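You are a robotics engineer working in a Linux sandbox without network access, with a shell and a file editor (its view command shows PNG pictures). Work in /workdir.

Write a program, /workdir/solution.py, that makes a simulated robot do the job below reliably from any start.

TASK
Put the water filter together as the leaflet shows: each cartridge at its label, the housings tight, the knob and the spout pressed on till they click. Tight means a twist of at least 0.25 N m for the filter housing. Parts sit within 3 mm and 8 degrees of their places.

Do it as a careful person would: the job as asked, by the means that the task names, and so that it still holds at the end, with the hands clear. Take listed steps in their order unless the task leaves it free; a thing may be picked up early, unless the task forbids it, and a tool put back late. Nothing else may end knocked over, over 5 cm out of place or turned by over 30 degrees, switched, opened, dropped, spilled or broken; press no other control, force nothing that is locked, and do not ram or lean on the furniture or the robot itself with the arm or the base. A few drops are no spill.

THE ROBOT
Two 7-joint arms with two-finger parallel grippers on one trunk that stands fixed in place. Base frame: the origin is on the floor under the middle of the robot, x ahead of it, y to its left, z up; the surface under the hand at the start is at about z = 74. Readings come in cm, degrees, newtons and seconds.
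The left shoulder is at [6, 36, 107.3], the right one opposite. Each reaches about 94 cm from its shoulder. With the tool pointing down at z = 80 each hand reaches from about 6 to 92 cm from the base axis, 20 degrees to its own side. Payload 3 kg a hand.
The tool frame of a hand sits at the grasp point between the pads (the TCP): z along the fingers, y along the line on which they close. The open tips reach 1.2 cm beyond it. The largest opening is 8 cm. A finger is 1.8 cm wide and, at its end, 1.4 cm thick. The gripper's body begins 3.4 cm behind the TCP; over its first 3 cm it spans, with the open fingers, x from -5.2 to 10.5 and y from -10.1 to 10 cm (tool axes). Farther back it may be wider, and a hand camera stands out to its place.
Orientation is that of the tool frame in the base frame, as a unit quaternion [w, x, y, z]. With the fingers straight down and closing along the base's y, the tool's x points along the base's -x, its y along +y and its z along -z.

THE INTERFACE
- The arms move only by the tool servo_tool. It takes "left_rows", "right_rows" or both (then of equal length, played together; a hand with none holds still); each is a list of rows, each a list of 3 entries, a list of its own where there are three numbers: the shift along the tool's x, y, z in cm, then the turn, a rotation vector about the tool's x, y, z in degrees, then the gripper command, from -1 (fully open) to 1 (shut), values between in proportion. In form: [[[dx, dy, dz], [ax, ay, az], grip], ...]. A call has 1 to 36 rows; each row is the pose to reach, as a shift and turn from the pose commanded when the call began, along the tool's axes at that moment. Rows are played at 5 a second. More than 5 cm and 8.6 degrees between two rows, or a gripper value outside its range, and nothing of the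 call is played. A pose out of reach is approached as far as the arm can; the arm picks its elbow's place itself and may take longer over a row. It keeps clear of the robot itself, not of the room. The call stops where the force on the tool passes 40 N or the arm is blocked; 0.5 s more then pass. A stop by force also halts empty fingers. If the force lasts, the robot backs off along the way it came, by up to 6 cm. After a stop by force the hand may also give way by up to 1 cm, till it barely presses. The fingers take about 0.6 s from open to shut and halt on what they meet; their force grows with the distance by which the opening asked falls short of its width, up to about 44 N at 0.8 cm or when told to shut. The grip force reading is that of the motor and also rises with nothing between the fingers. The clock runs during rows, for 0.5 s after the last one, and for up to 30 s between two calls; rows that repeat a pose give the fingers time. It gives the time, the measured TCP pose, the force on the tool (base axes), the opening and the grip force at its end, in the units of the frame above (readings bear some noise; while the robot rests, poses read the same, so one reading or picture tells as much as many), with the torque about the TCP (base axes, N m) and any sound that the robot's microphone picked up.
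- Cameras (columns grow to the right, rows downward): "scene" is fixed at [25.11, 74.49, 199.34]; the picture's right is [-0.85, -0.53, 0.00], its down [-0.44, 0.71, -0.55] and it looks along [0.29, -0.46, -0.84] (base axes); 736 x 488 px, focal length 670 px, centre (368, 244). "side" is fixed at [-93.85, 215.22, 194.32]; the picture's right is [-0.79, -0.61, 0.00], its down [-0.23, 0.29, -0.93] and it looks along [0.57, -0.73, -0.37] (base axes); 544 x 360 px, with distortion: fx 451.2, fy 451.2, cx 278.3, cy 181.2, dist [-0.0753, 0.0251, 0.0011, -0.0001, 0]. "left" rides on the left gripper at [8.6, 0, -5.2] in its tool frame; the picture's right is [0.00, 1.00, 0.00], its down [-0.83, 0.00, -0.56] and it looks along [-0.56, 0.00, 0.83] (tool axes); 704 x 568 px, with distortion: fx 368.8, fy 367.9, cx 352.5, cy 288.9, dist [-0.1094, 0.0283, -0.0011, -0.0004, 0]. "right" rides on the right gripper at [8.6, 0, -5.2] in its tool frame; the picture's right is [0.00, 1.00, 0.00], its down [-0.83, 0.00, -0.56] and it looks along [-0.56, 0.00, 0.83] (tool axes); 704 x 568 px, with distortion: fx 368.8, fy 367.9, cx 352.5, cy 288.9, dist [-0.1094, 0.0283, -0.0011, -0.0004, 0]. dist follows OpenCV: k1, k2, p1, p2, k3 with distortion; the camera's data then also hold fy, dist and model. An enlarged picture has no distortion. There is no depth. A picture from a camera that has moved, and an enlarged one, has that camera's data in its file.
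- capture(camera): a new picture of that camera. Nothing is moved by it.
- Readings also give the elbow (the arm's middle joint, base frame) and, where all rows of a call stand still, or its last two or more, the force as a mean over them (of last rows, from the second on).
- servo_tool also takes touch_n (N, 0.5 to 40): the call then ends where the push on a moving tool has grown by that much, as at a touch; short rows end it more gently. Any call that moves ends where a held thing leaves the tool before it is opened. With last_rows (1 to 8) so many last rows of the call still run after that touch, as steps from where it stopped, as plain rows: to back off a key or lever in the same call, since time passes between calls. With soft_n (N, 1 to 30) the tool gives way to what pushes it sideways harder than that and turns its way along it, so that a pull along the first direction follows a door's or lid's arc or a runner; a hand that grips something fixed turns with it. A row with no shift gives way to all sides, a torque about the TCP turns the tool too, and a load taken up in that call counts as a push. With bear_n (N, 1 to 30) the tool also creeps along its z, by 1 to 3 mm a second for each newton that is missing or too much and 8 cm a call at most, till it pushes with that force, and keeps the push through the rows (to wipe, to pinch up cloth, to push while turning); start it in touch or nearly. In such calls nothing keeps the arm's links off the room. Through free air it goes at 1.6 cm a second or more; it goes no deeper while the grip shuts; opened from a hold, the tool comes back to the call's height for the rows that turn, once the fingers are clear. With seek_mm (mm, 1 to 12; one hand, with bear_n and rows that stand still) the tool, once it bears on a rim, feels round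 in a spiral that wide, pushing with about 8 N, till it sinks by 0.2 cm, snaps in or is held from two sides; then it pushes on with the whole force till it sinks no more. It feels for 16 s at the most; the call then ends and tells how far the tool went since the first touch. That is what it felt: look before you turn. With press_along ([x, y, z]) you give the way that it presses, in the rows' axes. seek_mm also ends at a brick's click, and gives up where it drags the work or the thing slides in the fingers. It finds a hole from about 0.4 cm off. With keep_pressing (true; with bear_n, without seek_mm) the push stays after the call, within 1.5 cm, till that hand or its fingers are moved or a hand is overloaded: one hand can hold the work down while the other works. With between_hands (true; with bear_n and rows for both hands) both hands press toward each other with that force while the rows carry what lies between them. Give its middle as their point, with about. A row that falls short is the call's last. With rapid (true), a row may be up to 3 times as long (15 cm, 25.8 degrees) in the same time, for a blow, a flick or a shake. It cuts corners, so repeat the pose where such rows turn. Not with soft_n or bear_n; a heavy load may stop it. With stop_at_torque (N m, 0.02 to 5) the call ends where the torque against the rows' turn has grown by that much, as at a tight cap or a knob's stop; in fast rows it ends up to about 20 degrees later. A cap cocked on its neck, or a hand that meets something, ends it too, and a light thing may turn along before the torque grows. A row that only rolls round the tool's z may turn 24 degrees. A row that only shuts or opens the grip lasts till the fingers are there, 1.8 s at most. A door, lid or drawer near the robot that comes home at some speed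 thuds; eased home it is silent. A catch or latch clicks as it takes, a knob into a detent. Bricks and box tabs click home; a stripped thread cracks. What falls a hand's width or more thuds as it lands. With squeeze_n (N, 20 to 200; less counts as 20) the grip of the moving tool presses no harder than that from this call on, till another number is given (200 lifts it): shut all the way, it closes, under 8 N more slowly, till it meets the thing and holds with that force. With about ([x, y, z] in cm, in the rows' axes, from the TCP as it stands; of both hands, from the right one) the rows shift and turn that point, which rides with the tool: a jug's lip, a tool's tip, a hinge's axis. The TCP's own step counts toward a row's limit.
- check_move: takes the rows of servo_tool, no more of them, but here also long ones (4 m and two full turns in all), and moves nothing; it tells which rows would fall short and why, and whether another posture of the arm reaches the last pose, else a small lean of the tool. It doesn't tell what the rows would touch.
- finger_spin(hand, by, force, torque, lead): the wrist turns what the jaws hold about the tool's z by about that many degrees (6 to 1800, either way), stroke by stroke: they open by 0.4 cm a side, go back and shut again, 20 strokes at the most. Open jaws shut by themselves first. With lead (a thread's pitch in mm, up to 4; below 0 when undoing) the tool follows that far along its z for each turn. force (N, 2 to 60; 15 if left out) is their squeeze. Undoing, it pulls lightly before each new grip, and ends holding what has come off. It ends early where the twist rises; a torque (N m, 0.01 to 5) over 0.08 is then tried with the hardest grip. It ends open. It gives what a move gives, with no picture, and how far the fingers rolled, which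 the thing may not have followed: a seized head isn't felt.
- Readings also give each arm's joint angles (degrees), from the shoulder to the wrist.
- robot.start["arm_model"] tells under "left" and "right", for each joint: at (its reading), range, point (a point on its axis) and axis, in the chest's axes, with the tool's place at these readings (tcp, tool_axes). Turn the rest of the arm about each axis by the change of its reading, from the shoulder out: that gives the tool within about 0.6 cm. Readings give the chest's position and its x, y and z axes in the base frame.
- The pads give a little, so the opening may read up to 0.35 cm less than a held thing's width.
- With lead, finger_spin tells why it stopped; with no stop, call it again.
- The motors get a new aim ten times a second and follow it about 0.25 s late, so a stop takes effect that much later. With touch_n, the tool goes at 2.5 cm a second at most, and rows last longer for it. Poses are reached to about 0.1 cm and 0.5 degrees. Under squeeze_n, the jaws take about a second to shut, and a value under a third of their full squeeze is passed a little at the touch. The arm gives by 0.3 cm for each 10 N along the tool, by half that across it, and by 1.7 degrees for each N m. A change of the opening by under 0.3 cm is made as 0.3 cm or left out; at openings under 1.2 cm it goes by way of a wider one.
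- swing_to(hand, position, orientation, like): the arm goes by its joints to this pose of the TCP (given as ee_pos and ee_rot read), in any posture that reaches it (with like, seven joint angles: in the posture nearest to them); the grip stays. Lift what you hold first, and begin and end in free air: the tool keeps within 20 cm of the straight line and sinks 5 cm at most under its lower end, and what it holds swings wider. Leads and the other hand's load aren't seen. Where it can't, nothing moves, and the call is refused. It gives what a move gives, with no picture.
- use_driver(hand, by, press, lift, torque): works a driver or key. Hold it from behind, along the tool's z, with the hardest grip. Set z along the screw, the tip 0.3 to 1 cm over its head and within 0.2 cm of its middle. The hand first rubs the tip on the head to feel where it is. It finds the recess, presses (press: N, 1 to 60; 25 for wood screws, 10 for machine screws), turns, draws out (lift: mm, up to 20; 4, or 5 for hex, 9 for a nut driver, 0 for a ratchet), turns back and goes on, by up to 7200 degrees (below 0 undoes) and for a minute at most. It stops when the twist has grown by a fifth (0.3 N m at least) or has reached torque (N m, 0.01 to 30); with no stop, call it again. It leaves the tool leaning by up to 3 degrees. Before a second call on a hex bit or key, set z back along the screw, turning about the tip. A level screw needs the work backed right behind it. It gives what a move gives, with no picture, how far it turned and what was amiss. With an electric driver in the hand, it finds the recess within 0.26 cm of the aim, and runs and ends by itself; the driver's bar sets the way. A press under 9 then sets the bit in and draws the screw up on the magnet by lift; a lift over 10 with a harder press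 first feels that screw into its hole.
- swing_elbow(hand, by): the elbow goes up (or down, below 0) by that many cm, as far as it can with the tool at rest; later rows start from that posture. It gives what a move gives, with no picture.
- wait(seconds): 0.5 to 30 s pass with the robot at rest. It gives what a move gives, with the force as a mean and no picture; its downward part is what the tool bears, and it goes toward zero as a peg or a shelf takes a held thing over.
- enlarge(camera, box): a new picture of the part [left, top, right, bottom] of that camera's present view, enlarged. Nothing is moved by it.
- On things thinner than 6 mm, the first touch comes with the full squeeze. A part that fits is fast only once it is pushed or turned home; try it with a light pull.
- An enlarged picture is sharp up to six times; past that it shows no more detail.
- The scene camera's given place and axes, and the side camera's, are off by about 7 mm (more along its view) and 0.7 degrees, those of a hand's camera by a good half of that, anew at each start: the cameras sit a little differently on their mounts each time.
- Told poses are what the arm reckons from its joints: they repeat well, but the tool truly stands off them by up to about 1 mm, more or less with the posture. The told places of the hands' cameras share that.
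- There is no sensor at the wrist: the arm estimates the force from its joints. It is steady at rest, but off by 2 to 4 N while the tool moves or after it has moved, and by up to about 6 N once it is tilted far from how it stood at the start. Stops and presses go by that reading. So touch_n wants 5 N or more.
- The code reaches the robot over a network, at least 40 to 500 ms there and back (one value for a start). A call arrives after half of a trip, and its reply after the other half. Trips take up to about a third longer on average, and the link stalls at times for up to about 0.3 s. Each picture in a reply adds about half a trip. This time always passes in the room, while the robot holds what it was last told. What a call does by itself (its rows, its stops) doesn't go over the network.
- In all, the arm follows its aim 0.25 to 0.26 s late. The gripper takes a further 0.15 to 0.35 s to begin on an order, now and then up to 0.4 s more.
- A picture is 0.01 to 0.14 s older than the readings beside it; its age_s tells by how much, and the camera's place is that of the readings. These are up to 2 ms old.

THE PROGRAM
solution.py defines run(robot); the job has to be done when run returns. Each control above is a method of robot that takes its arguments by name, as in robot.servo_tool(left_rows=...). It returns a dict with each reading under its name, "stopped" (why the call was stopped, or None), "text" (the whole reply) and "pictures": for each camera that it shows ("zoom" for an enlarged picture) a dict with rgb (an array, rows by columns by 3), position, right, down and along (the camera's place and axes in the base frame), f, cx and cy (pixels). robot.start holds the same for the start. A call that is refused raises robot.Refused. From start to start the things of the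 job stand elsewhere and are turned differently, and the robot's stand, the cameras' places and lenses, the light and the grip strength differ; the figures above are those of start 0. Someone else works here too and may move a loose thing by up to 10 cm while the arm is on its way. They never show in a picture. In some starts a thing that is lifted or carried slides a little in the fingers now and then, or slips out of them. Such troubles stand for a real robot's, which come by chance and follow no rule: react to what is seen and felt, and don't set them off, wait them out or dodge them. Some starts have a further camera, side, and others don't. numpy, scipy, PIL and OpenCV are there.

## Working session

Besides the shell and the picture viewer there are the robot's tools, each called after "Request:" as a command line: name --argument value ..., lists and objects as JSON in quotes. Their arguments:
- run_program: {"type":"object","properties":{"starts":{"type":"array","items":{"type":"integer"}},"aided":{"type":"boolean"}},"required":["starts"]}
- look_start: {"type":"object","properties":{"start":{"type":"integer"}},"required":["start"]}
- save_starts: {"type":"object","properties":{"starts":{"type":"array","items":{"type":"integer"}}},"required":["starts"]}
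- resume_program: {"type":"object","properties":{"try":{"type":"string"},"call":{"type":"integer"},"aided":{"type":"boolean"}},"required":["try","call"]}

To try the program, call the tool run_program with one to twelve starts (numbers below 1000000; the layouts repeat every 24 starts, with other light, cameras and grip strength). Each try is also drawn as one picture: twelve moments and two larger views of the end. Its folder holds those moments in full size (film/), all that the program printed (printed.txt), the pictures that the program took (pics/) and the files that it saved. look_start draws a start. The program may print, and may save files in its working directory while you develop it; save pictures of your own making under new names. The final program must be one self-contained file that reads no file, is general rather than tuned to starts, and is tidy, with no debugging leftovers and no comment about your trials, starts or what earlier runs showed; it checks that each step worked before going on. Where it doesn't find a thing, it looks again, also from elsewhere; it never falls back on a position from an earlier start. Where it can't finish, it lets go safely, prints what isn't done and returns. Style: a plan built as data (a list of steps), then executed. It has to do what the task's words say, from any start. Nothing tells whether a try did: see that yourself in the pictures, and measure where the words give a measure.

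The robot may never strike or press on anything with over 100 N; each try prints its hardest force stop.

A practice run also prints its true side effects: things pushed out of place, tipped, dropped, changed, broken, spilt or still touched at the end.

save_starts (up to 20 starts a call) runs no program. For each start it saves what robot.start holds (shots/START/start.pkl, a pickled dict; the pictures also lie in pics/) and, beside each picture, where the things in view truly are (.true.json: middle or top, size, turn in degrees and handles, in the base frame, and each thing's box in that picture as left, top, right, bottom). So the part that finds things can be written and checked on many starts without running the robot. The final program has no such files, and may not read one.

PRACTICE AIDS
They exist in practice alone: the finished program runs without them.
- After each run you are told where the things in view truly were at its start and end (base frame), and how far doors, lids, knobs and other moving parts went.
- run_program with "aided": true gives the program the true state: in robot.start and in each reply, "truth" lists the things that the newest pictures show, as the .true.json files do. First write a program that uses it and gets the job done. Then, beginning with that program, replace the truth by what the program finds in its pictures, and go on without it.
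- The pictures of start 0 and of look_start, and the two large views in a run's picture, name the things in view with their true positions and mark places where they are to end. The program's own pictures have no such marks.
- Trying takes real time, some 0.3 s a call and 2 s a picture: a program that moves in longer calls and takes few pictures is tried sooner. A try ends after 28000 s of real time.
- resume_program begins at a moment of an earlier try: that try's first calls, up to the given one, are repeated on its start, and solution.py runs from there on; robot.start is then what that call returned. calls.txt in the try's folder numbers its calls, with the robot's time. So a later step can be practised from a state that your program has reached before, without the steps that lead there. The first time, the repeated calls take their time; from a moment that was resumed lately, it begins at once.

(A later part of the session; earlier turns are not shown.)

```bash
cd /workdir; cat src/00_head.py src/20_arm.py src/80_fitting.py
```

```text
"""Puts the three-stage water filter together as its leaflet shows.

The hand cameras are calibrated on the base's labels, the table is surveyed, and the steps of
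PLAN are carried out in order. Each part is found, stood upright if need be, fitted and looked
at again. Lengths are in cm, angles in degrees and forces in N, all in the robot's base frame.
"""
from contextlib import suppress
from copy import copy
from dataclasses import dataclass
from functools import cached_property
from itertools import groupby, islice, permutations, product
from typing import Callable, NamedTuple

import cv2
import numpy as np
from scipy.ndimage import gaussian_filter1d
from scipy.spatial.transform import Rotation


# ---------------------------------------------------------------------------------------- arms

FULL_OPENING = 8.0
TIP = 1.2
CAMERA_PLACE = np.array([8.6, 0.0, -5.2])
CAMERA_LEAN = 34.2
REST_POSTURE = [0, -47, 0, 158, 0, 69, 0]


def finger_balls(opening):
    """Both fingers as balls (x, y, z, radius) in the tool's axes; a radius includes its margin."""
    balls = []
    for z, x, side, share in product(np.linspace(TIP, -3.4, 7), (-0.9, 0, 0.9), (-1, 1), (0, 0.5, 1)):
        thickness = np.interp(-z, (0.9, 2.5), (1.5, 2.7))
        balls.append((x, side * (opening / 2 + share * thickness), z, 0.08 if z > -1 else 0.25))
    return np.array(balls)


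def body_balls():
    """The gripper's body, its camera and the wrist's last link."""
    across = np.linspace(-9.5, 9.5, 13)
    return np.vstack([
        lattice((-1.3, 0, 1.3), across, (-4.2,), (1.3,)),
        lattice((-1.2, 1.2), across * 0.93, (-6.2, -9.2), (2.1,)),
        lattice((-4.6,), (-1.2, 0, 1.2), (-4.7, -6.2, -7.6), (1.3,)),
        lattice((8.7, 10.1), (-0.7, 0.7), (-6.0, -7.4), (1.6,)),
        [(7, 0, -7.8, 1.6), (5, 0, -8.8, 1.6)],
        lattice((0,), (-6.5, 6.5), (-12.5,), (4.2,)),
        lattice((0,), (0,), (-13, -17, -21, -25), (5.5,)),
    ])


BODY_BALLS = body_balls()


def twist_of(R):
    """The tool's turn about the vertical, counted from fingers down with the camera behind."""
    quaternion = Rotation.from_matrix(R @ DOWN).as_quat()
    return np.degrees(2 * np.arctan2(quaternion[..., 2], quaternion[..., 3]))


def tool_axes(twist, pitch=0.0):
    """Fingers down, turned by twist, their tips swung away from the camera's side by pitch."""
    return turn(twist * Z) @ turn(-pitch * Y) @ DOWN


def viewpoint(target, distance, twist, slant):
    """The tool's pose from which its camera sees target, slanted from the vertical along twist."""
    R = tool_axes(twist, slant - CAMERA_LEAN)
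    return Pose(target - R @ (CAMERA_PLACE + distance * turn(-CAMERA_LEAN * Y) @ Z), R)


class Chain:
    """An arm's kinematics, for many poses at once. The left arm mirrors the right one."""

    def __init__(self, start, name):
        self.side = 1 if name == "left" else -1
        model = start["arm_model"][name]
        chest = Pose(np.array(start["chest position"]), np.array(start["chest axes"]).T)
        self.at = np.array(model["at"])
        self.low, self.high = np.array(model["range"]).T
        self.points = chest.place(model["point"])
        self.axes = unit(np.array(model["axis"]) @ chest.R.T)
        self.tool = chest.times(Pose(np.array(model["tcp"]), np.array(model["tool_axes"]).T))

    def forward(self, angles):
        """The joints' places and axes and the tool's pose."""
        R, shift = np.tile(np.eye(3), (len(angles), 1, 1)), np.zeros((len(angles), 3))
        points, axes = [], []
        for point, axis, change in zip(self.points, self.axes, (angles - self.at).T):
            points.append(R @ point + shift)
            axes.append(R @ axis)
            R = R @ turn(np.outer(change, axis))
            shift = points[-1] - R @ point
        return np.stack(points, 1), np.stack(axes, 1), Pose(R @ self.tool.p + shift, R @ self.tool.R)

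    def twist(self, pose):
        """The pose's twist, on the side of the full turn that the last joint can reach."""
        return wrap(twist_of(pose.R), bearing(pose.p - self.points[0]) - 45 * self.side)

    def solve(self, poses):
        """For a stack of poses: the joints' places and axes, elbow up, and the room left in the joints."""
        facing = bearing(poses.p - self.points[0])
        angles = np.tile([0.0, 25, 0, 110, 0, 45, 0], (len(facing), 1))
        angles[:, 0], angles[:, 6] = -self.side * facing, self.side * (self.twist(poses) - facing)
        weights = np.array([1, 1, 0.15, 1, 1, 1, 1])
        for _ in range(16):
            points, axes, tool = self.forward(angles)
            error = np.hstack([(poses.p - tool.p) / 30, np.radians(turn_vector(poses.R @ tool.R.transpose(0, 2, 1)))])
            columns = np.concatenate([np.cross(axes, tool.p[:, None] - points) / 30, axes], 2) * weights[:, None]
            normal = columns.transpose(0, 2, 1) @ columns + 1e-3 * np.eye(6)
            change = np.degrees((columns @ np.linalg.solve(normal, error[..., None]))[..., 0]) * weights
            change *= np.minimum(1, 25 / (np.abs(change).max(1, keepdims=True) + 1e-9))
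            angles = np.clip(angles + change, self.low, self.high)
        room = np.minimum(angles - self.low, self.high - angles)
        room[:, 3], room[:, 5] = angles[:, 3] - 38, angles[:, 5] + 5
        return points, axes, np.where(length(error) < 0.01, room.min(1), -1.0)


def link_balls(points, axes):
    """Forearm and wrist as balls in the base frame: their centres (poses x balls x 3) and radii."""
    elbow, wrist, across = points[:, 3], points[:, 5], axes[:, 5]
    centres = [wrist + share * (elbow - wrist) for share in (0, 0.2, 0.4, 0.6, 0.8, 1)]
    centres += [wrist + side * 6.5 * across + share * (elbow - wrist) for side in (-1, 1) for share in (0, 0.2)]
    return np.stack(centres, 1), np.array([6.5, 6.5, 7, 7.5, 8.5, 11.5, 6, 5.5, 6, 5.5])


def clearances(centres, radii, solids):
    """The gap between each set of balls and each solid (sets x solids), counted up to a few cm."""
    middle = centres.mean(1)
    extent = (length(centres - middle[:, None]) + radii).max(1)
    gaps = np.full((len(centres), len(solids)), 5.0)
    for k, solid in enumerate(solids):
        near = solid.distance(middle) < extent + 3
        if near.any():
            gaps[near, k] = (solid.distance(centres[near]) - radii).min(1)
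    return gaps


def carried(poses, balls):
    """Balls that ride with the tool, at each of its poses."""
    return poses.p[:, None] + balls[:, :3] @ poses.R.transpose(0, 2, 1), balls[:, 3]


def way_up(R):
    """The way up that keeps a thing midway between the fingers."""
    return unit(Z - R[..., 2:, 1] * R[..., 1])


class Arm:
    """One arm: its readings, its moves and its camera."""

    def __init__(self, robot, name):
        self.robot, self.name = robot, name
        self.chain = Chain(robot.start, name)
        self.side = self.chain.side
        self.reply = robot.start
        self.opening = FULL_OPENING
        self.held = self.source = None
        self.mount = np.zeros(6)
        self.white = None
        self.shunned = []

    def read(self, what):
        return self.reply[f"{self.name}_{what}"]

    @property
    def pose(self):
        w, x, y, z = self.read("ee_rot")
        return Pose(np.array(self.read("ee_pos")), Rotation.from_quat([x, y, z, w]).as_matrix())

    @property
    def width(self):
        return self.read("gripper_width")

    @property
    def lost_hold(self):
        return "left the tool" in (self.reply["stopped"] or "")

    def order(self, control, **arguments):
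        try:
            self.reply = getattr(self.robot, control)(**arguments)
        except self.robot.Refused as refusal:
            raise Setback(f"the {self.name} arm refused a move: {refusal}") from None

    def rows(self, poses):
        """The poses as rows; their turns count on past half a turn."""
        here, grip, rows, last = self.pose, float(np.clip(1 - self.opening / 4, -1, 1)), [], np.zeros(3)
        for pose in poses:
            vector = turn_vector(here.R.T @ pose.R)
            last = min(vector, vector - 360 * unit(vector), key=lambda option: length(option - last))
            rows.append([here.local(pose.p).tolist(), last.tolist(), grip])
        return {f"{self.name}_rows": rows}

    def play(self, poses, **options):
        """Plays poses as rows; tells whether the last one was reached without a stop."""
        for _ in range(len(poses) // 36 + 6):
            self.order("servo_tool", **self.rows(poses[:36]), **options)
            if self.lost_hold and self.held and self.held.shape is SEAL:
                # So light a hold may be told as lost when it is not; a picture decides that later.
                poses = poses[length(stack(poses[:36]).p - self.pose.p).argmin():]
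            elif self.reply["stopped"] or "out of reach" in self.reply["text"]:
                break
            elif not (poses := poses[36:]):
                return True
        return False

    def between(self, start, goal, step, sweep):
        """Poses from start to goal; twist and lean change evenly, the way the wrist can go."""
        twists = [self.chain.twist(pose) for pose in (start, goal)]
        if length(turn_vector(start.R.T @ goal.R)) < 20:
            twists[1] = wrap(twists[1], twists[0])
        leans = [turn_vector(pose.R @ tool_axes(twist).T) for pose, twist in zip((start, goal), twists)]
        turning = np.hypot(twists[1] - twists[0], 1.2 * length(leans[1] - leans[0]))
        count = int(np.ceil(max(length(goal.p - start.p) / step, turning / sweep, 1)))
        return [Pose(start.p + share * (goal.p - start.p),
                     turn(leans[0] + share * (leans[1] - leans[0])) @ tool_axes(np.interp(share, (0, 1), twists)))
                for share in np.arange(1, count + 1) / count]

    def along(self, way, step, sweep):
        return [pose for start, goal in zip(way, way[1:]) for pose in self.between(start, goal, step, sweep)]

    def line(self, goal, step=2.0, **options):
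        return self.play(self.between(self.pose, goal, step, 6) + [goal], **options)

    def settle(self, goal):
        """Takes out what is left between the tool and its goal."""
        for _ in range(3):
            if length(self.pose.p - goal.p) > 0.055 or length(turn_vector(goal.R.T @ self.pose.R)) > 0.4:
                self.line(goal)

    def grip(self, opening, **options):
        self.opening = opening
        self.play([self.pose], **options)

    def look(self):
        height, width = self.robot.start["pictures"][self.name]["rgb"].shape[:2]
        return View(self.robot.enlarge(camera=self.name, box=[0, 0, width, height])["pictures"]["zoom"], self)

    def pause(self, seconds=0.5):
        self.order("wait", seconds=seconds)

    def reaches(self, way):
        """Asks the robot whether it can follow these poses from where it stands."""
        poses = self.along([self.pose] + way, 25, 30)
        return len(poses) <= 36 and "hand would fall short" not in self.robot.check_move(**self.rows(poses))["text"]

    def gaps(self, poses, solids, opening):
        """For a stack of poses: the gaps of the fingers and of the rest, and the joints' room."""
        points, axes, room = self.chain.solve(poses)
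        fingers = clearances(*carried(poses, finger_balls(opening)), solids)
        rest = np.minimum(clearances(*carried(poses, BODY_BALLS), solids), clearances(*link_balls(points, axes), solids))
        return fingers, rest, room

    def strain(self, poses, solids, opening, rises=(0,)):
        """How awkward each of a stack of poses is, and the way up from it; infinite for what can't be done."""
        cost = (angle_between(poses.R[:, :, 2], -Z) / 45) ** 2
        for pose in self.shunned:
            cost += 8 * ramp(length(turn_vector(poses.R @ pose.R.T)), 40, 10) * (length(poses.p - pose.p) < 8)
        for rise in rises:
            live = np.flatnonzero(cost < np.inf)
            if len(live):
                some = Pose(poses.p[live] + rise * way_up(poses.R[live]), poses.R[live])
                fingers, rest, room = self.gaps(some, solids, opening)
                tight = 2 * ramp(fingers, 0.7, 0) ** 2 + 3 * ramp(rest, 2.5, 0) ** 2
                cost[live] += np.where((np.minimum(fingers, rest).min(1) < 0) | (room < 4), np.inf,
                                       (tight.sum(1) + 4 * ramp(room, 30, 4) ** 2) / len(rises))
        return cost

    def route(self, start, goal, solids):
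        """The lowest free way up, across and down, if need be by way of a place nearer the robot."""
        def slack(poses):
            poses = stack(poses)
            fingers, rest, room = self.gaps(poses, solids, max(self.width, self.opening))
            load = clearances(*carried(poses, self.held.balls), solids) if self.held else fingers
            return np.where(room < 0, -9, np.minimum(np.minimum(fingers, load) - 1.2, rest - 0.7).min(1))

        allowed = np.minimum(slack([start, goal]) - 0.25, 0)
        if allowed[1] < -8:
            return None
        floor = min(start.p[2], goal.p[2])
        for least, detour, rise in product((0, max(allowed.min(), -0.9)), (None, 0.75, 0.55), (0, 3, 6, 10, 14, 19, 25, 32)):
            over = [Pose(np.append(pose.p[:2], max(pose.p[2], floor + rise)), pose.R) for pose in (start, goal)]
            middle = []
            if detour:
                hub = (over[0].p + over[1].p) / 2 * (1, 0.7, 1)
                hub[0] = max(detour * hub[0], 42)
                middle = [Pose(hub, start.R), Pose(hub, goal.R)]
            legs = [[start, over[0]], [over[0], *middle, over[1]], [over[1], goal]]
            limits = (allowed[0] if allowed[0] > -8 else -99, least, allowed[1])
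            if all(slack(self.along(legs[k], 2.0, 8)).min() >= limits[k] for k in (1, 0, 2)):
                return [over[0], *middle, over[1], goal]
        return None

    def travel(self, goal, solids, step=4.0):
        """Goes to goal through free air."""
        way = self.route(self.pose, goal, solids)
        if way is None or not self.reaches(way):
            self.shunned.append(goal)
            raise Setback(f"the {self.name} hand has no free way to {goal.p.round()}")
        poses = self.along([self.pose] + way, step, 7.5)
        while poses:
            fingers = stack([self.pose] + poses).R[:, :, 2]
            count = min(np.searchsorted(np.cumsum(angle_between(fingers[:-1], fingers[1:])), 24), 18)
            piece, poses = poses[:count], poses[count:]
            if not self.play(piece + piece[-1:]):
                raise Setback(f"the {self.name} hand was stopped on its way: {self.reply['stopped']}")
            self.raise_elbow()

    def raise_elbow(self):
        """Brings the elbow back up where a change of lean has swung it aside."""
        if length(self.read("elbow") - self.chain.solve(stack([self.pose]))[0][0, 3]) > 4:
            with suppress(Setback):
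                self.order("swing_elbow", hand=self.name, by=10)

    def unwind(self):
        """Rolls the tool about its own z till its last joint is back in the middle of its turn."""
        change = self.side * self.read("joint angles")[6]
        rolls = np.linspace(0, change, int(abs(change) / 15) + 2)
        self.play([self.pose.nudged(np.array([0, 0, 0, 0, 0, roll])) for roll in [*rolls[1:], change]])
        self.raise_elbow()

    def park(self, solids):
        place = Pose(np.array([36.0, self.side * 38, 108]), DOWN)
        if length(self.pose.p - place.p) > 1:
            with suppress(Setback):
                self.travel(place, solids)
            if length(self.pose.p - place.p) > 15:
                raise Setback(f"the {self.name} hand can't be drawn back")
            if length(self.pose.p - place.p) > 1 or np.abs(np.subtract(self.read("joint angles"), REST_POSTURE)).max() > 40:
                self.order("swing_to", hand=self.name, position=place.p.tolist(), orientation=[0, 0, 1, 0], like=REST_POSTURE)



# ---------------------------------------------------------------------- what the hands do close up

def take_firmly(arm, kind):
    arm.grip(0, squeeze_n=kind.squeeze)
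    arm.pause()
    if not max(2 * min(kind.radius, kind.half) - 0.6, 0.3) < arm.width < 2 * kind.radius + 0.3:
        raise Setback(f"the fingers missed the {kind.name}")


def take_by_wall(arm, kind):
    """Pinches the wall of the soft ring, with the fingertips as low as they go."""
    arm.line(arm.pose.shifted(0.3 * arm.pose.R[:, 2]), step=0.1, touch_n=5)
    take_firmly(arm, kind)


def take_lightly(arm, kind):
    """Closes just so far that the soft ring is held and stays round."""
    opening = 2 * kind.radius - 0.06
    for _ in range(20):
        arm.grip(opening, squeeze_n=200)
        forces = [arm.read("gripper_force")]
        while len(forces) < 4 and 0.3 < np.mean(forces) < 3:
            arm.pause()
            forces.append(arm.read("gripper_force"))
        if 0.75 <= np.mean(forces) <= 2.3:
            return
        opening += np.clip(0.014 * (np.mean(forces) - 1.4), -0.02, 0.012)
        arm.grip(opening + 0.6)
    raise Setback(f"the {kind.name} could not be held")


def work_down(arm, goal, low):
    """Pushes a seal's low side in to its neck, then strokes the high side down off the neck's rim."""
    arm.line(goal, step=0.3, touch_n=8)
    arm.grip(2 * SEAL.radius - 0.05, squeeze_n=200)
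    arm.grip(2 * SEAL.radius + 0.6)
    arm.line(goal.shifted(2.3 * Z), step=0.8)
    arm.grip(5.3)
    arm.line(goal.shifted(0.5 * low + 2.3 * Z))
    arm.line(goal.shifted(0.5 * low + 0.3 * Z), step=0.2, touch_n=5)
    arm.line(arm.pose.shifted(-0.55 * low), step=0.04, bear_n=7, press_along=downward(arm))
    arm.line(arm.pose.shifted(RISES[-1] * Z), step=1.2)


def let_go(arm, rise):
    arm.held = None
    arm.grip(max(arm.source.opening - 0.3, arm.width))
    arm.line(arm.pose.shifted(rise * way_up(arm.pose.R)), step=1.2)


def aim(arm, put, target):
    """The tool's pose near put that brings the held part's axis and middle to target's."""
    axis = put.R @ arm.held.pose.R[:, 2]
    R = swing(axis, np.sign(axis @ target.R[:, 2]) * target.R[:, 2]) @ put.R
    return Pose(target.p - R @ arm.held.pose.p, R)


def downward(arm):
    return (arm.pose.R.T @ -Z).tolist()


def lower(arm, goal):
    """Lowers the tool toward goal and a little beyond, till it touches; gives its height over goal."""
    arm.line(goal.shifted(-0.5 * Z), step=0.4, touch_n=6)
    check_hold(arm)
    return arm.pose.p[2] - goal.p[2]


def check_hold(arm):
    if arm.lost_hold or arm.width < 0.3:
        raise Setback(f"the {arm.held.shape.name} slipped out of the fingers")


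def slip_on(arm, goal):
    """Lowers the held part onto or into its place, feeling for the way where it meets a rim."""
    for _ in range(3):
        if lower(arm, goal) < 0.4:
            return
        arm.play([arm.pose] * 4, bear_n=8, seek_mm=4, press_along=downward(arm))
        goal = Pose(np.append(arm.pose.p[:2], goal.p[2]), goal.R)
    raise Setback(f"the {arm.held.shape.name} does not go on")


def lay_round(arm, goal):
    arm.line(goal, step=0.4, touch_n=7)


def screw_on(arm, goal):
    slip_on(arm, goal)
    for _ in range(4):
        arm.order("finger_spin", hand=arm.name, by=720, force=25, torque=0.4, lead=3)
        arm.opening = arm.width
        tight = "rose to the torque" in arm.reply["text"]
        if tight:
            break
    if tight and arm.pose.p[2] > goal.p[2] - 0.3:
        arm.order("finger_spin", hand=arm.name, by=-720, force=35, torque=0.8, lead=-3)
        take_firmly(arm, HOUSING)
        arm.line(arm.pose.shifted(10 * Z), step=0.8, touch_n=12)
        arm.unwind()
        raise Setback("the housing sits cocked on its neck")
    let_go(arm, 8)
    arm.unwind()
    if not tight:
        raise Setback("the housing does not get tight")


def press_on(arm, goal):
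    slip_on(arm, goal)
    for force in (25, 30):
        arm.play([arm.pose] * 15, bear_n=force, press_along=downward(arm))
        if "heard" in arm.reply["text"]:
            return
    raise Setback(f"the {arm.held.shape.name} does not click")


class Step(NamedTuple):
    """One part to fit. Heights are counted from its seat, where its middle ends in the base's axes."""
    panel: int          # on the leaflet
    name: str
    kind: Kind          # None for the cartridge that the label at this seat asks for
    seat: np.ndarray
    entry: float        # the height at which it is just clear of what it goes on
    rest: float         # the height to which it is lowered
    fit: Callable


PLAN = [
    *[Step(2, f"seal round neck {k + 1}", SEAL, NECKS[k] + 0.2 * Z, 2.8, 0.9, lay_round) for k in (2, 1, 0)],
    *[Step(3, f"cartridge at label {k + 1}", None, NECKS[k] + 4.75 * Z, 2.8, 0, slip_on) for k in (0, 1, 2)],
    *[Step(4, f"housing tight on neck {k + 1}", HOUSING, NECKS[k] + 6.05 * Z, 9.1, 0.75, screw_on) for k in (0, 1, 2)],
    Step(5, "knob clicked on its stem", KNOB, STEM + 1.1 * Z, 1.6, 0.3, press_on),
    Step(6, "collar over the socket", COLLAR, SOCKET + 0.7 * Z, 2.2, 0.1, slip_on),
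    Step(7, "spout clicked into the socket", SPOUT, SOCKET + 8.1 * Z, 2.2, 0.1, press_on),
]
```

```bash
cd /workdir; cat src/50_parts.py src/60_scene.py
```

```text
# ----------------------------------------------------------------------------------- the parts
# A part's axes: z along its axis, toward the end that is up when it is fitted; from its middle.

def surface(cylinder):
    ring = cylinder.radius * spokes(12 if cylinder.radius > 1 else 4) @ swing(Z, cylinder.axis).T
    return np.vstack([cylinder.centre + along * cylinder.axis + ring
                      for along in np.linspace(-cylinder.half, cylinder.half, int(cylinder.half * 1.2) + 2)])


@dataclass(eq=False)
class Kind(Shape):
    """A kind of part."""
    radius: float
    half: float
    colour: int                 # what it is spotted by
    anchors: tuple = (0.0,)     # where along its axis that colour is
    hole: float = 0.0           # the radius of a ring's hole
    reversible: bool = False
    holds: tuple = (0.0,)       # where along its axis it may be gripped; the first is for fitting it
    slant: float = 0.0          # how far the fingers may lean from its axis for that
    squeeze: float = 25.0

    @cached_property
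    def balls(self):
        """Points on its surface, as balls of no size."""
        return np.pad(np.vstack([surface(solid) for solid in self.solids]), ((0, 0), (0, 1)))


def turned(walls, seams=(), holes=()):
    """The outline of a round part: its walls (radius, low, high), seams between colours, and holes in its ends."""
    def outline(eye):
        pieces = [flanks(eye, 0 * Z, radius, low, high, int(2 * (high - low)) + 1) for radius, low, high in walls]
        for radius, z in ((walls[0][0], walls[0][1]), (walls[-1][0], walls[-1][2])):
            pieces.append(rim(eye, z * Z, radius, -1 if z * (eye[2] - z) > 0 else 1))
        pieces += [rim(eye, z * Z, radius, 1) for radius, z in seams]
        pieces += [rim(eye, z * Z, radius, count=int(8 + 12 * radius)) for radius, z in holes
                   if np.sign(z) * unit(eye - z * Z)[2] > 0.3]
        return join(pieces)
    return outline


def cartridge(name, colour):
    return Kind(name, skin_of(band(1.85, (-3.7, -2, 0, 2, 3.7), colour, 1), face(4.75, (0.9, 1.6), WHITE, 0.5),
                              face(-4.75, (0.9, 1.6), WHITE, 0.5)),
                turned([(1.88, -4.75, -4.15), (1.85, -4.15, 4.15), (1.88, 4.15, 4.75)], [(1.87, -4.15), (1.87, 4.15)],
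                       [(0.55, -4.6), (0.55, 4.6)]),
                [post(-4.75 * Z, 1.9, 9.5)], 1.9, 4.75, colour, anchors=(-2.5, 0, 2.5), reversible=True,
                holds=(3.0, 0.0, -3.0), slant=30)


CARTRIDGES = [cartridge("sediment cartridge", YELLOW), cartridge("carbon cartridge", BLACK),
              cartridge("mineral cartridge", GREEN)]

HOUSING = Kind("housing",
               skin_of(band(2.8, (4.2, 5.3), BLUE, 1), face(5.65, (1, 2.5), BLUE, 1), face(-5.65, (2.3,), GLASS, 0.2),
                       band(2.6, (-5.2, -3.5, -1, 2), GLASS, 1.2)),
               turned([(2.79, -5.62, 4.0), (2.86, 4.0, 5.3), (2.77, 5.3, 5.6)], [(2.86, 4.0)]),
               [post(-5.62 * Z, 2.9, 11.24)], 2.9, 5.62, BLUE, anchors=(4.75,),
               holds=(4.6, 1.5, -1.5, -4.3), squeeze=35)

KNOB = Kind("knob", skin_of(band(1.35, (-0.8, 0, 0.8), BLUE, 1), face(1.1, (0.7, 1.25), BLUE, 0.7), face(-1.1, (0.8, 1.25), BLUE, 0.7)),
            turned([(1.365, -1.01, 1.0)]), [post(-1.1 * Z, 1.4, 2.2)], 1.4, 1.1, BLUE, holds=(0.9, 0.0), slant=30, squeeze=45)

COLLAR = Kind("collar",
              skin_of(*[face(z, radii, colour, weight) for z in (-0.7, 0.7)
                        for radii, colour, weight in (((1.3, 1.65), PALE, 1), ((0.75,), WOOD, 0.3), ((2.2,), WOOD, 0.7))]),
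              turned([(1.78, -0.68, 0.68)], holes=[(radius, z) for radius in (1.11, 1.8) for z in (-0.61, 0.61)]),
              [post(-0.7 * Z, 1.8, 1.4)], 1.8, 0.7, PALE, anchors=(0.7,), hole=1.15, reversible=True,
              holds=(0.9, 0.3), slant=30)

SEAL = Kind("seal", skin_of(face(0.2, (2.55, 2.75), RED, 1), face(-0.2, (2.55, 2.75), RED, 1)),
            turned([(2.9, -0.13, 0.13)]),
            [post(-0.2 * Z, 2.9, 0.4)], 2.9, 0.2, RED, anchors=(0.2,), hole=2.4, reversible=True,
            holds=(0.3, 0.7, 1.12), slant=20)
SEAL_WALL = 2.58

SPOUT_LINE = np.array([(0, 0, -8.1), *[(0, -3.6 * (1 - np.cos(a)), 3.9 + 3.6 * np.sin(a)) for a in np.linspace(0, np.pi, 9)],
                       (0, -7.2, 2.4)])
SPOUT_GRIP = np.array([0, -0.45, 5.6])


def spout_outline(eye):
    points, tangents = join([segment(start, end, int(2 * length(end - start))) for start, end in zip(SPOUT_LINE, SPOUT_LINE[1:])])
    across = unit(np.cross(eye - points, tangents))
    return join([(points + side * across, 0.7 * tangents) for side in (-0.6, 0.6)] + [rim(eye, SPOUT_LINE[0], 0.6, 1, 24)])


SPOUT = Kind("spout", None, spout_outline, [rod(start, end, 0.6) for start, end in zip(SPOUT_LINE, SPOUT_LINE[1:])], 0.6, 8.1, PALE,
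             slant=20, squeeze=45)


@dataclass(eq=False)
class Thing:
    shape: Shape
    pose: Pose

    def solids(self):
        return [solid.moved(self.pose) for solid in self.shape.solids]

    @property
    def balls(self):
        return np.pad(self.pose.place(self.shape.balls[:, :3]), ((0, 0), (0, 1)))

    @property
    def tilt(self):
        return angle_between(self.pose.R[:, 2], Z)


def seeds(kind, views, solids, low, high):
    """Places between two corners where the views agree on the kind's colour, the likeliest first."""
    heights = TABLE + (np.arange(0.4, 5.6, 0.55) if kind.hole else np.arange(1, 2 * kind.half + 5, 1.2))
    grid = np.stack(np.meshgrid(np.arange(low[0], high[0], 0.5), np.arange(low[1], high[1], 0.5), heights, indexing="ij"), -1)
    total, looks = np.zeros((2, *grid.shape[:3]), np.float32)
    for view in views:
        shares, seen = view.shades(grid.astype(np.float32), kind.colour)
        total += shares * seen
        looks += seen
    off = np.hypot(*np.mgrid[-4:4.1:0.5, -4:4.1:0.5])
    zones = [(off < 1.1, 1)]
    if kind.hole:
        zones = [((kind.hole < off) & (off < kind.radius), 1), (abs(off - kind.radius - 0.6) < 0.3, -0.7), (off < kind.hole - 0.4, -0.3)]
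    votes = cv2.filter2D(total / (looks + 0.7), -1, sum(weight * zone / zone.sum() for zone, weight in zones))
    points, votes = grid[votes > 0.15], votes[votes > 0.15]
    for solid in solids:
        if isinstance(solid, Box) or solid.radius > kind.hole:
            free = solid.distance(points) > -0.2
            points, votes = points[free], votes[free]
    while len(points):
        seed = points[votes.argmax()]
        yield seed
        apart = length((points - seed) * (1, 1, 0.6)) > 2.2
        points, votes = points[apart], votes[apart]


def rating(kind, views, solids):
    """Rates poses by their likeness, less for being sunk into things or afloat over them."""
    def rate(poses):
        gap = clearances(*carried(poses, kind.balls), solids).min(1, initial=5)
        return likeness(poses, kind.skin, views)[0] - 0.3 * np.maximum(-gap - 0.25, 0) - 0.15 * np.maximum(gap - 0.3, 0)
    return rate


def refit(kind, pose, views, solids):
    """The pose fitted to the part's edges, and the share of them found; less if it neither stands nor lies level."""
    tilting = min(12 / kind.half, 12)
    pose, share = fit_outline(pose, kind.outline, views, (0.6, 0.6, 0.6, tilting, tilting, FIXED), (0.5, 0.4, 0.3, 0.2, 0.15), solids)
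    axis = pose.R[:, 2] * (-1 if kind.reversible and pose.R[2, 2] < 0 else 1)
    flat = unit(axis * (1, 1, 0))
    standing = (np.eye(3) if axis[2] > 0 else DOWN, kind.half, (0.3, 0.3, FIXED, FIXED, FIXED, FIXED))
    lying = (np.stack([np.cross(Z, flat), Z, flat], 1), kind.radius - 0.05, (0.3, FIXED, 0.3, FIXED, tilting, FIXED))
    for (R, height, spread), floor in product((standing, lying), (TABLE, BOARD_TOP, PEG_SHOULDER, BASE_TOP)):
        if angle_between(axis, R[:, 2]) < 3 + 0.8 * tilting and abs(floor + height - pose.p[2]) < 0.4:
            rested = fit_outline(Pose(np.append(pose.p[:2], floor + height), R), kind.outline, views, spread, (0.3, 0.2, 0.15), solids)
            if rested[1] > share - 0.15:
                return rested
    return Pose(pose.p, swing(Z, axis)), share - 0.15


def hollow_end(pose, views, solids):
    """Which end of the knob shows its dark hole: 1 the upper, -1 the lower."""
    hollow = {}
    for end in (1, -1):
        contrasts = [(0.25, 0.05)]
        for view in views:
            points = pose.place(np.vstack([0.15 * spokes(6), 0.9 * spokes(12)]) + end * KNOB.half * Z)
            tones, seen = view.tones(points)
            facing = end * pose.R[:, 2] @ unit(view.pose.p - pose.p)
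            if seen.all() and facing > 0.25 and unhidden(points, view.pose.p, solids).all():
                contrasts.append((np.median(tones[6:, 2]) - tones[:6, 2].mean(), facing ** 2))
        values, weights = np.array(contrasts).T
        hollow[end] = np.average(values, weights=weights)
    return max(hollow, key=hollow.get)


def judged(kind, pose, views, solids):
    """The pose refitted, and its quality: over 1 for a part that is plainly there."""
    pose, share = refit(kind, pose, views, solids)
    if kind is KNOB and hollow_end(pose, views, solids) > 0:
        pose = Pose(pose.p, pose.R @ DOWN)
    return pose, share + rating(kind, views, solids)(stack([pose]))[0]


def search(kind, views, solids, low, high):
    """The pose and quality of the likeliest part of this kind between two corners."""
    axes = [Z] if kind.hole else [Z, -Z] + [heading(angle) for angle in range(0, 360, 15)]
    resting = np.array([swing(Z, axis) for axis in axes])
    tilting = min(30 / kind.half, 15)
    best = (None, 0.0)
    for seed in islice(seeds(kind, views, solids, low, high), 8):
        near = [solid for solid in solids if solid.distance(seed) < 2 * kind.half + 5]
        seeing = sorted((view for view in views if view.shows(view.project(seed))), key=lambda view: length(view.pose.p - seed))[:6]
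        rate = rating(kind, seeing, near)
        starts = [Pose(seed + rise * Z - anchor * R[:, 2], R) for rise in (-1, 0, 1) for anchor in kind.anchors for R in resting]
        ratings, tried = rate(stack(starts)), []
        for k in np.argsort(-ratings):
            if len(tried) < 4 and ratings[k] > 0.15 and all(angle_between(starts[k].R[:, 2], axis) > 35 for axis in tried):
                tried.append(starts[k].R[:, 2])
                pose, score = climb(starts[k], rate, (0.6, 0.6, 0.6, tilting, tilting, 0))
                if score > max(0.45, best[1] - 0.8):
                    best = max(best, judged(kind, pose, seeing, solids), key=lambda found: found[1])
        if best[1] > 1.45:
            break
    return best


# ----------------------------------------------------------------------------------- the scene

ON_LEVEL = (0.6, 0.6, FIXED, FIXED, FIXED, 3)
PLAIN = 1.15
STOCK = [HOUSING] * 3 + CARTRIDGES + [KNOB, SPOUT, COLLAR] + [SEAL] * 3


class Scene:
    """Where things are. The poses of fitted parts are in the base's axes."""

    def __init__(self):
        self.fixtures = {}
        self.loose = []
        self.fitted = []

    @property
    def base(self):
        return self.fixtures[BASE]

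    def parts(self, without=None):
        fitted = [Thing(part.shape, self.base.times(part.pose)) for part in self.fitted if part is not without]
        return fitted + [part for part in self.loose if part is not without]

    def solids(self, without=None):
        things = [Thing(shape, pose) for shape, pose in self.fixtures.items()] + self.parts(without)
        return [solid for thing in things for solid in thing.solids()]

    def masked(self, views, without=None):
        """The views with all other parts set aside."""
        bodies = [surface(part.solids()[-1]) for part in self.parts(without)]
        return [view.without(bodies) for view in views]

    def spot_base(self, views):
        pose, score = spot(BASE.skin, views, lattice(np.arange(48, 92, 1), np.arange(-28, 24, 1.5), (BASE_TOP,)), np.arange(-135, -44, 6))
        if score < 0.6:
            raise Setback("the base is not in sight")
        self.fixtures[BASE] = pose

    def find_base(self, views):
        """Finds the base where it was, or else anywhere on the table."""
        try:
            self.track_base(self.masked(views), [])
        except Setback:
            self.spot_base(views)
            self.track_base(self.masked(views), [])

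    def track_base(self, views, solids):
        pose, share = fit_outline(self.base, BASE.outline, views, ON_LEVEL, (0.7, 0.5, 0.3, 0.2, 0.12, 0.1), solids)
        if share < 0.55:
            raise Setback("the base is not where it was")
        self.fixtures[BASE] = pose

    def read_labels(self, views):
        """The cartridge that belongs on each neck, by its label's colour."""
        def share(kind, label):
            shares, seen = join([view.shades(self.base.place(label + frame(3.3, 0.7, 0.5)), kind.colour) for view in views])
            return shares[seen].mean()

        return max(permutations(CARTRIDGES), key=lambda kinds: sum(map(share, kinds, LABELS)))

    def find_fixtures(self, views):
        x, y, _ = self.base.p
        for shape, xs, ys, z, yaws in (
                (ROOM, np.arange(90, 130, 1), np.arange(-90, -40, 1), TABLE, [0]),
                (LEAFLET, np.arange(x + 5, x + 35, 1.5), np.arange(y - 20, y + 20, 2), TABLE, np.arange(-110, -69, 5)),
                (SEAL_BOARD, np.arange(48, 92, 2), np.arange(y + 15, y + 55, 2), BOARD_TOP, np.arange(-130, -49, 10)),
                (SPOUT_BOARD, np.arange(48, 92, 2), np.arange(y - 55, y - 15, 2), BOARD_TOP, np.arange(-130, -49, 10))):
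            pose, score = spot(shape.skin, views, lattice(xs, ys, (z,)), yaws)
            if score < 0.6:
                raise Setback(f"the {shape.name} is not in sight")
            self.fixtures[shape] = pose

    def refit_fixtures(self, views):
        for shape in (ROOM, LEAFLET, SEAL_BOARD, SPOUT_BOARD):
            self.fixtures[shape] = fit_outline(self.fixtures[shape], shape.outline, views, ON_LEVEL, (1, 0.7, 0.5, 0.3))[0]

    def find_parts(self, views):
        """Finds all parts that are not fitted."""
        self.loose, wanted = [], list(STOCK)
        for part in self.fitted:
            wanted.remove(part.shape)
        for kind in wanted:
            pose, quality = self.find(kind, self.masked(views), self.solids(), (30, self.fixtures[ROOM].p[1]), (self.fixtures[ROOM].p[0], 66))
            if quality > PLAIN - 0.15:
                self.loose.append(Thing(kind, pose))

    def find(self, kind, views, solids, low, high):
        if kind is not SPOUT:
            return search(kind, views, solids, low, high)
        board = self.fixtures[SPOUT_BOARD]
        return judged_spout(Pose(board.place(HOLDER + SPOUT.half * Z), board.R), views, solids)

    def track(self, part, views):
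        """Finds a part again at or near its place."""
        views, solids = self.masked(views, part), self.solids(part)
        if part.shape is SPOUT:
            pose, quality = judged_spout(part.pose, views, solids)
        else:
            pose, quality = max(judged(part.shape, part.pose, views, solids),
                                search(part.shape, views, solids, part.pose.p - 6, part.pose.p + 6), key=lambda found: found[1])
        if quality < PLAIN:
            raise Setback(f"the {part.shape.name} is not where it was")
        part.pose = pose

    def confirm(self, part, view):
        """Corrects a part's place by a picture from just above it."""
        kind, views, solids = part.shape, self.masked([view], part), self.solids(part)
        spread = (0.06, 0.06, FIXED, FIXED, FIXED, 2) if kind is SPOUT else (0.3, 0.3, FIXED, FIXED, FIXED, 4 if 20 < part.tilt < 160 else FIXED)
        pose, share = fit_outline(part.pose, kind.outline, views, spread, (0.5, 0.35, 0.25, 0.15, 0.1), solids, level(*part.pose.p))
        if share < 0.3 or length(pose.p - part.pose.p) > 0.7:
            raise Setback(f"the {kind.name} is not where it was")
        part.pose = pose

    def see_held(self, arm, view):
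        """Corrects how the held part sits between the fingers."""
        kind, start = arm.held.shape, arm.pose.times(arm.held.pose)
        spread = {SEAL: (0.4, 0.03, 0.4, 4, 5, FIXED), SPOUT: (0.1, 0.03, 0.05, 1, 2, FIXED)}.get(kind, (0.4, 0.03, 0.4, FIXED, 5, FIXED))
        pose, share = fit_outline(start, kind.outline, [view], spread, (0.6, 0.45, 0.3, 0.2, 0.12, 0.1), hub=arm.pose)
        if share < 0.3:
            arm.held = None if kind is SEAL else arm.held
            raise Setback(f"the {kind.name} is not seen in the fingers")
        arm.held.pose = arm.pose.inverse().times(pose)

    def check_seat(self, part, views):
        kind, seat = part.shape, self.base.times(part.pose)
        spread = {COLLAR: (0.2, 0.2, 0.3, FIXED, FIXED, FIXED), SPOUT: (0.1, 0.1, 0.2, 1, 1, 8)}.get(kind, (0.3, 0.3, 0.4, 5, 5, FIXED))
        askew = [seat.nudged(np.r_[0.4 * low + 0.7 * Z, 14 * np.cross(Z, low)]) for low in spokes(6)] + [seat.shifted(1.3 * Z)]
        pose, share = max((fit_outline(start, kind.outline, views, spread, (0.5, 0.4, 0.3, 0.2, 0.15, 0.1), self.solids())
                           for start in [seat] + askew * (kind is SEAL)), key=lambda found: found[1])
        if share < (0.5 if kind is SEAL else 0.25) or length(pose.p - seat.p) > 0.35 or length(turn_vector(seat.R.T @ pose.R)) > 6:
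            raise Setback(f"the {kind.name} does not sit at its place")


def at_rest(kind, pose):
    """The pose in which a part comes to rest on the table when it is let go of in this one."""
    axis = pose.R[:, 2]
    if abs(axis[2]) > 0.7:
        return Pose(np.append(pose.p[:2], TABLE + kind.half), swing(Z, np.sign(axis[2]) * Z))
    return Pose(np.append(pose.p[:2], TABLE + kind.radius), swing(Z, unit(axis * (1, 1, 0))))


def judged_spout(pose, views, solids):
    pose, share = fit_outline(pose, SPOUT.outline, views, (0.4, 0.4, 0.03, 1.5, 1.5, 10), (0.6, 0.5, 0.4, 0.3, 0.2, 0.15), solids)
    return pose, 0.85 + share
```

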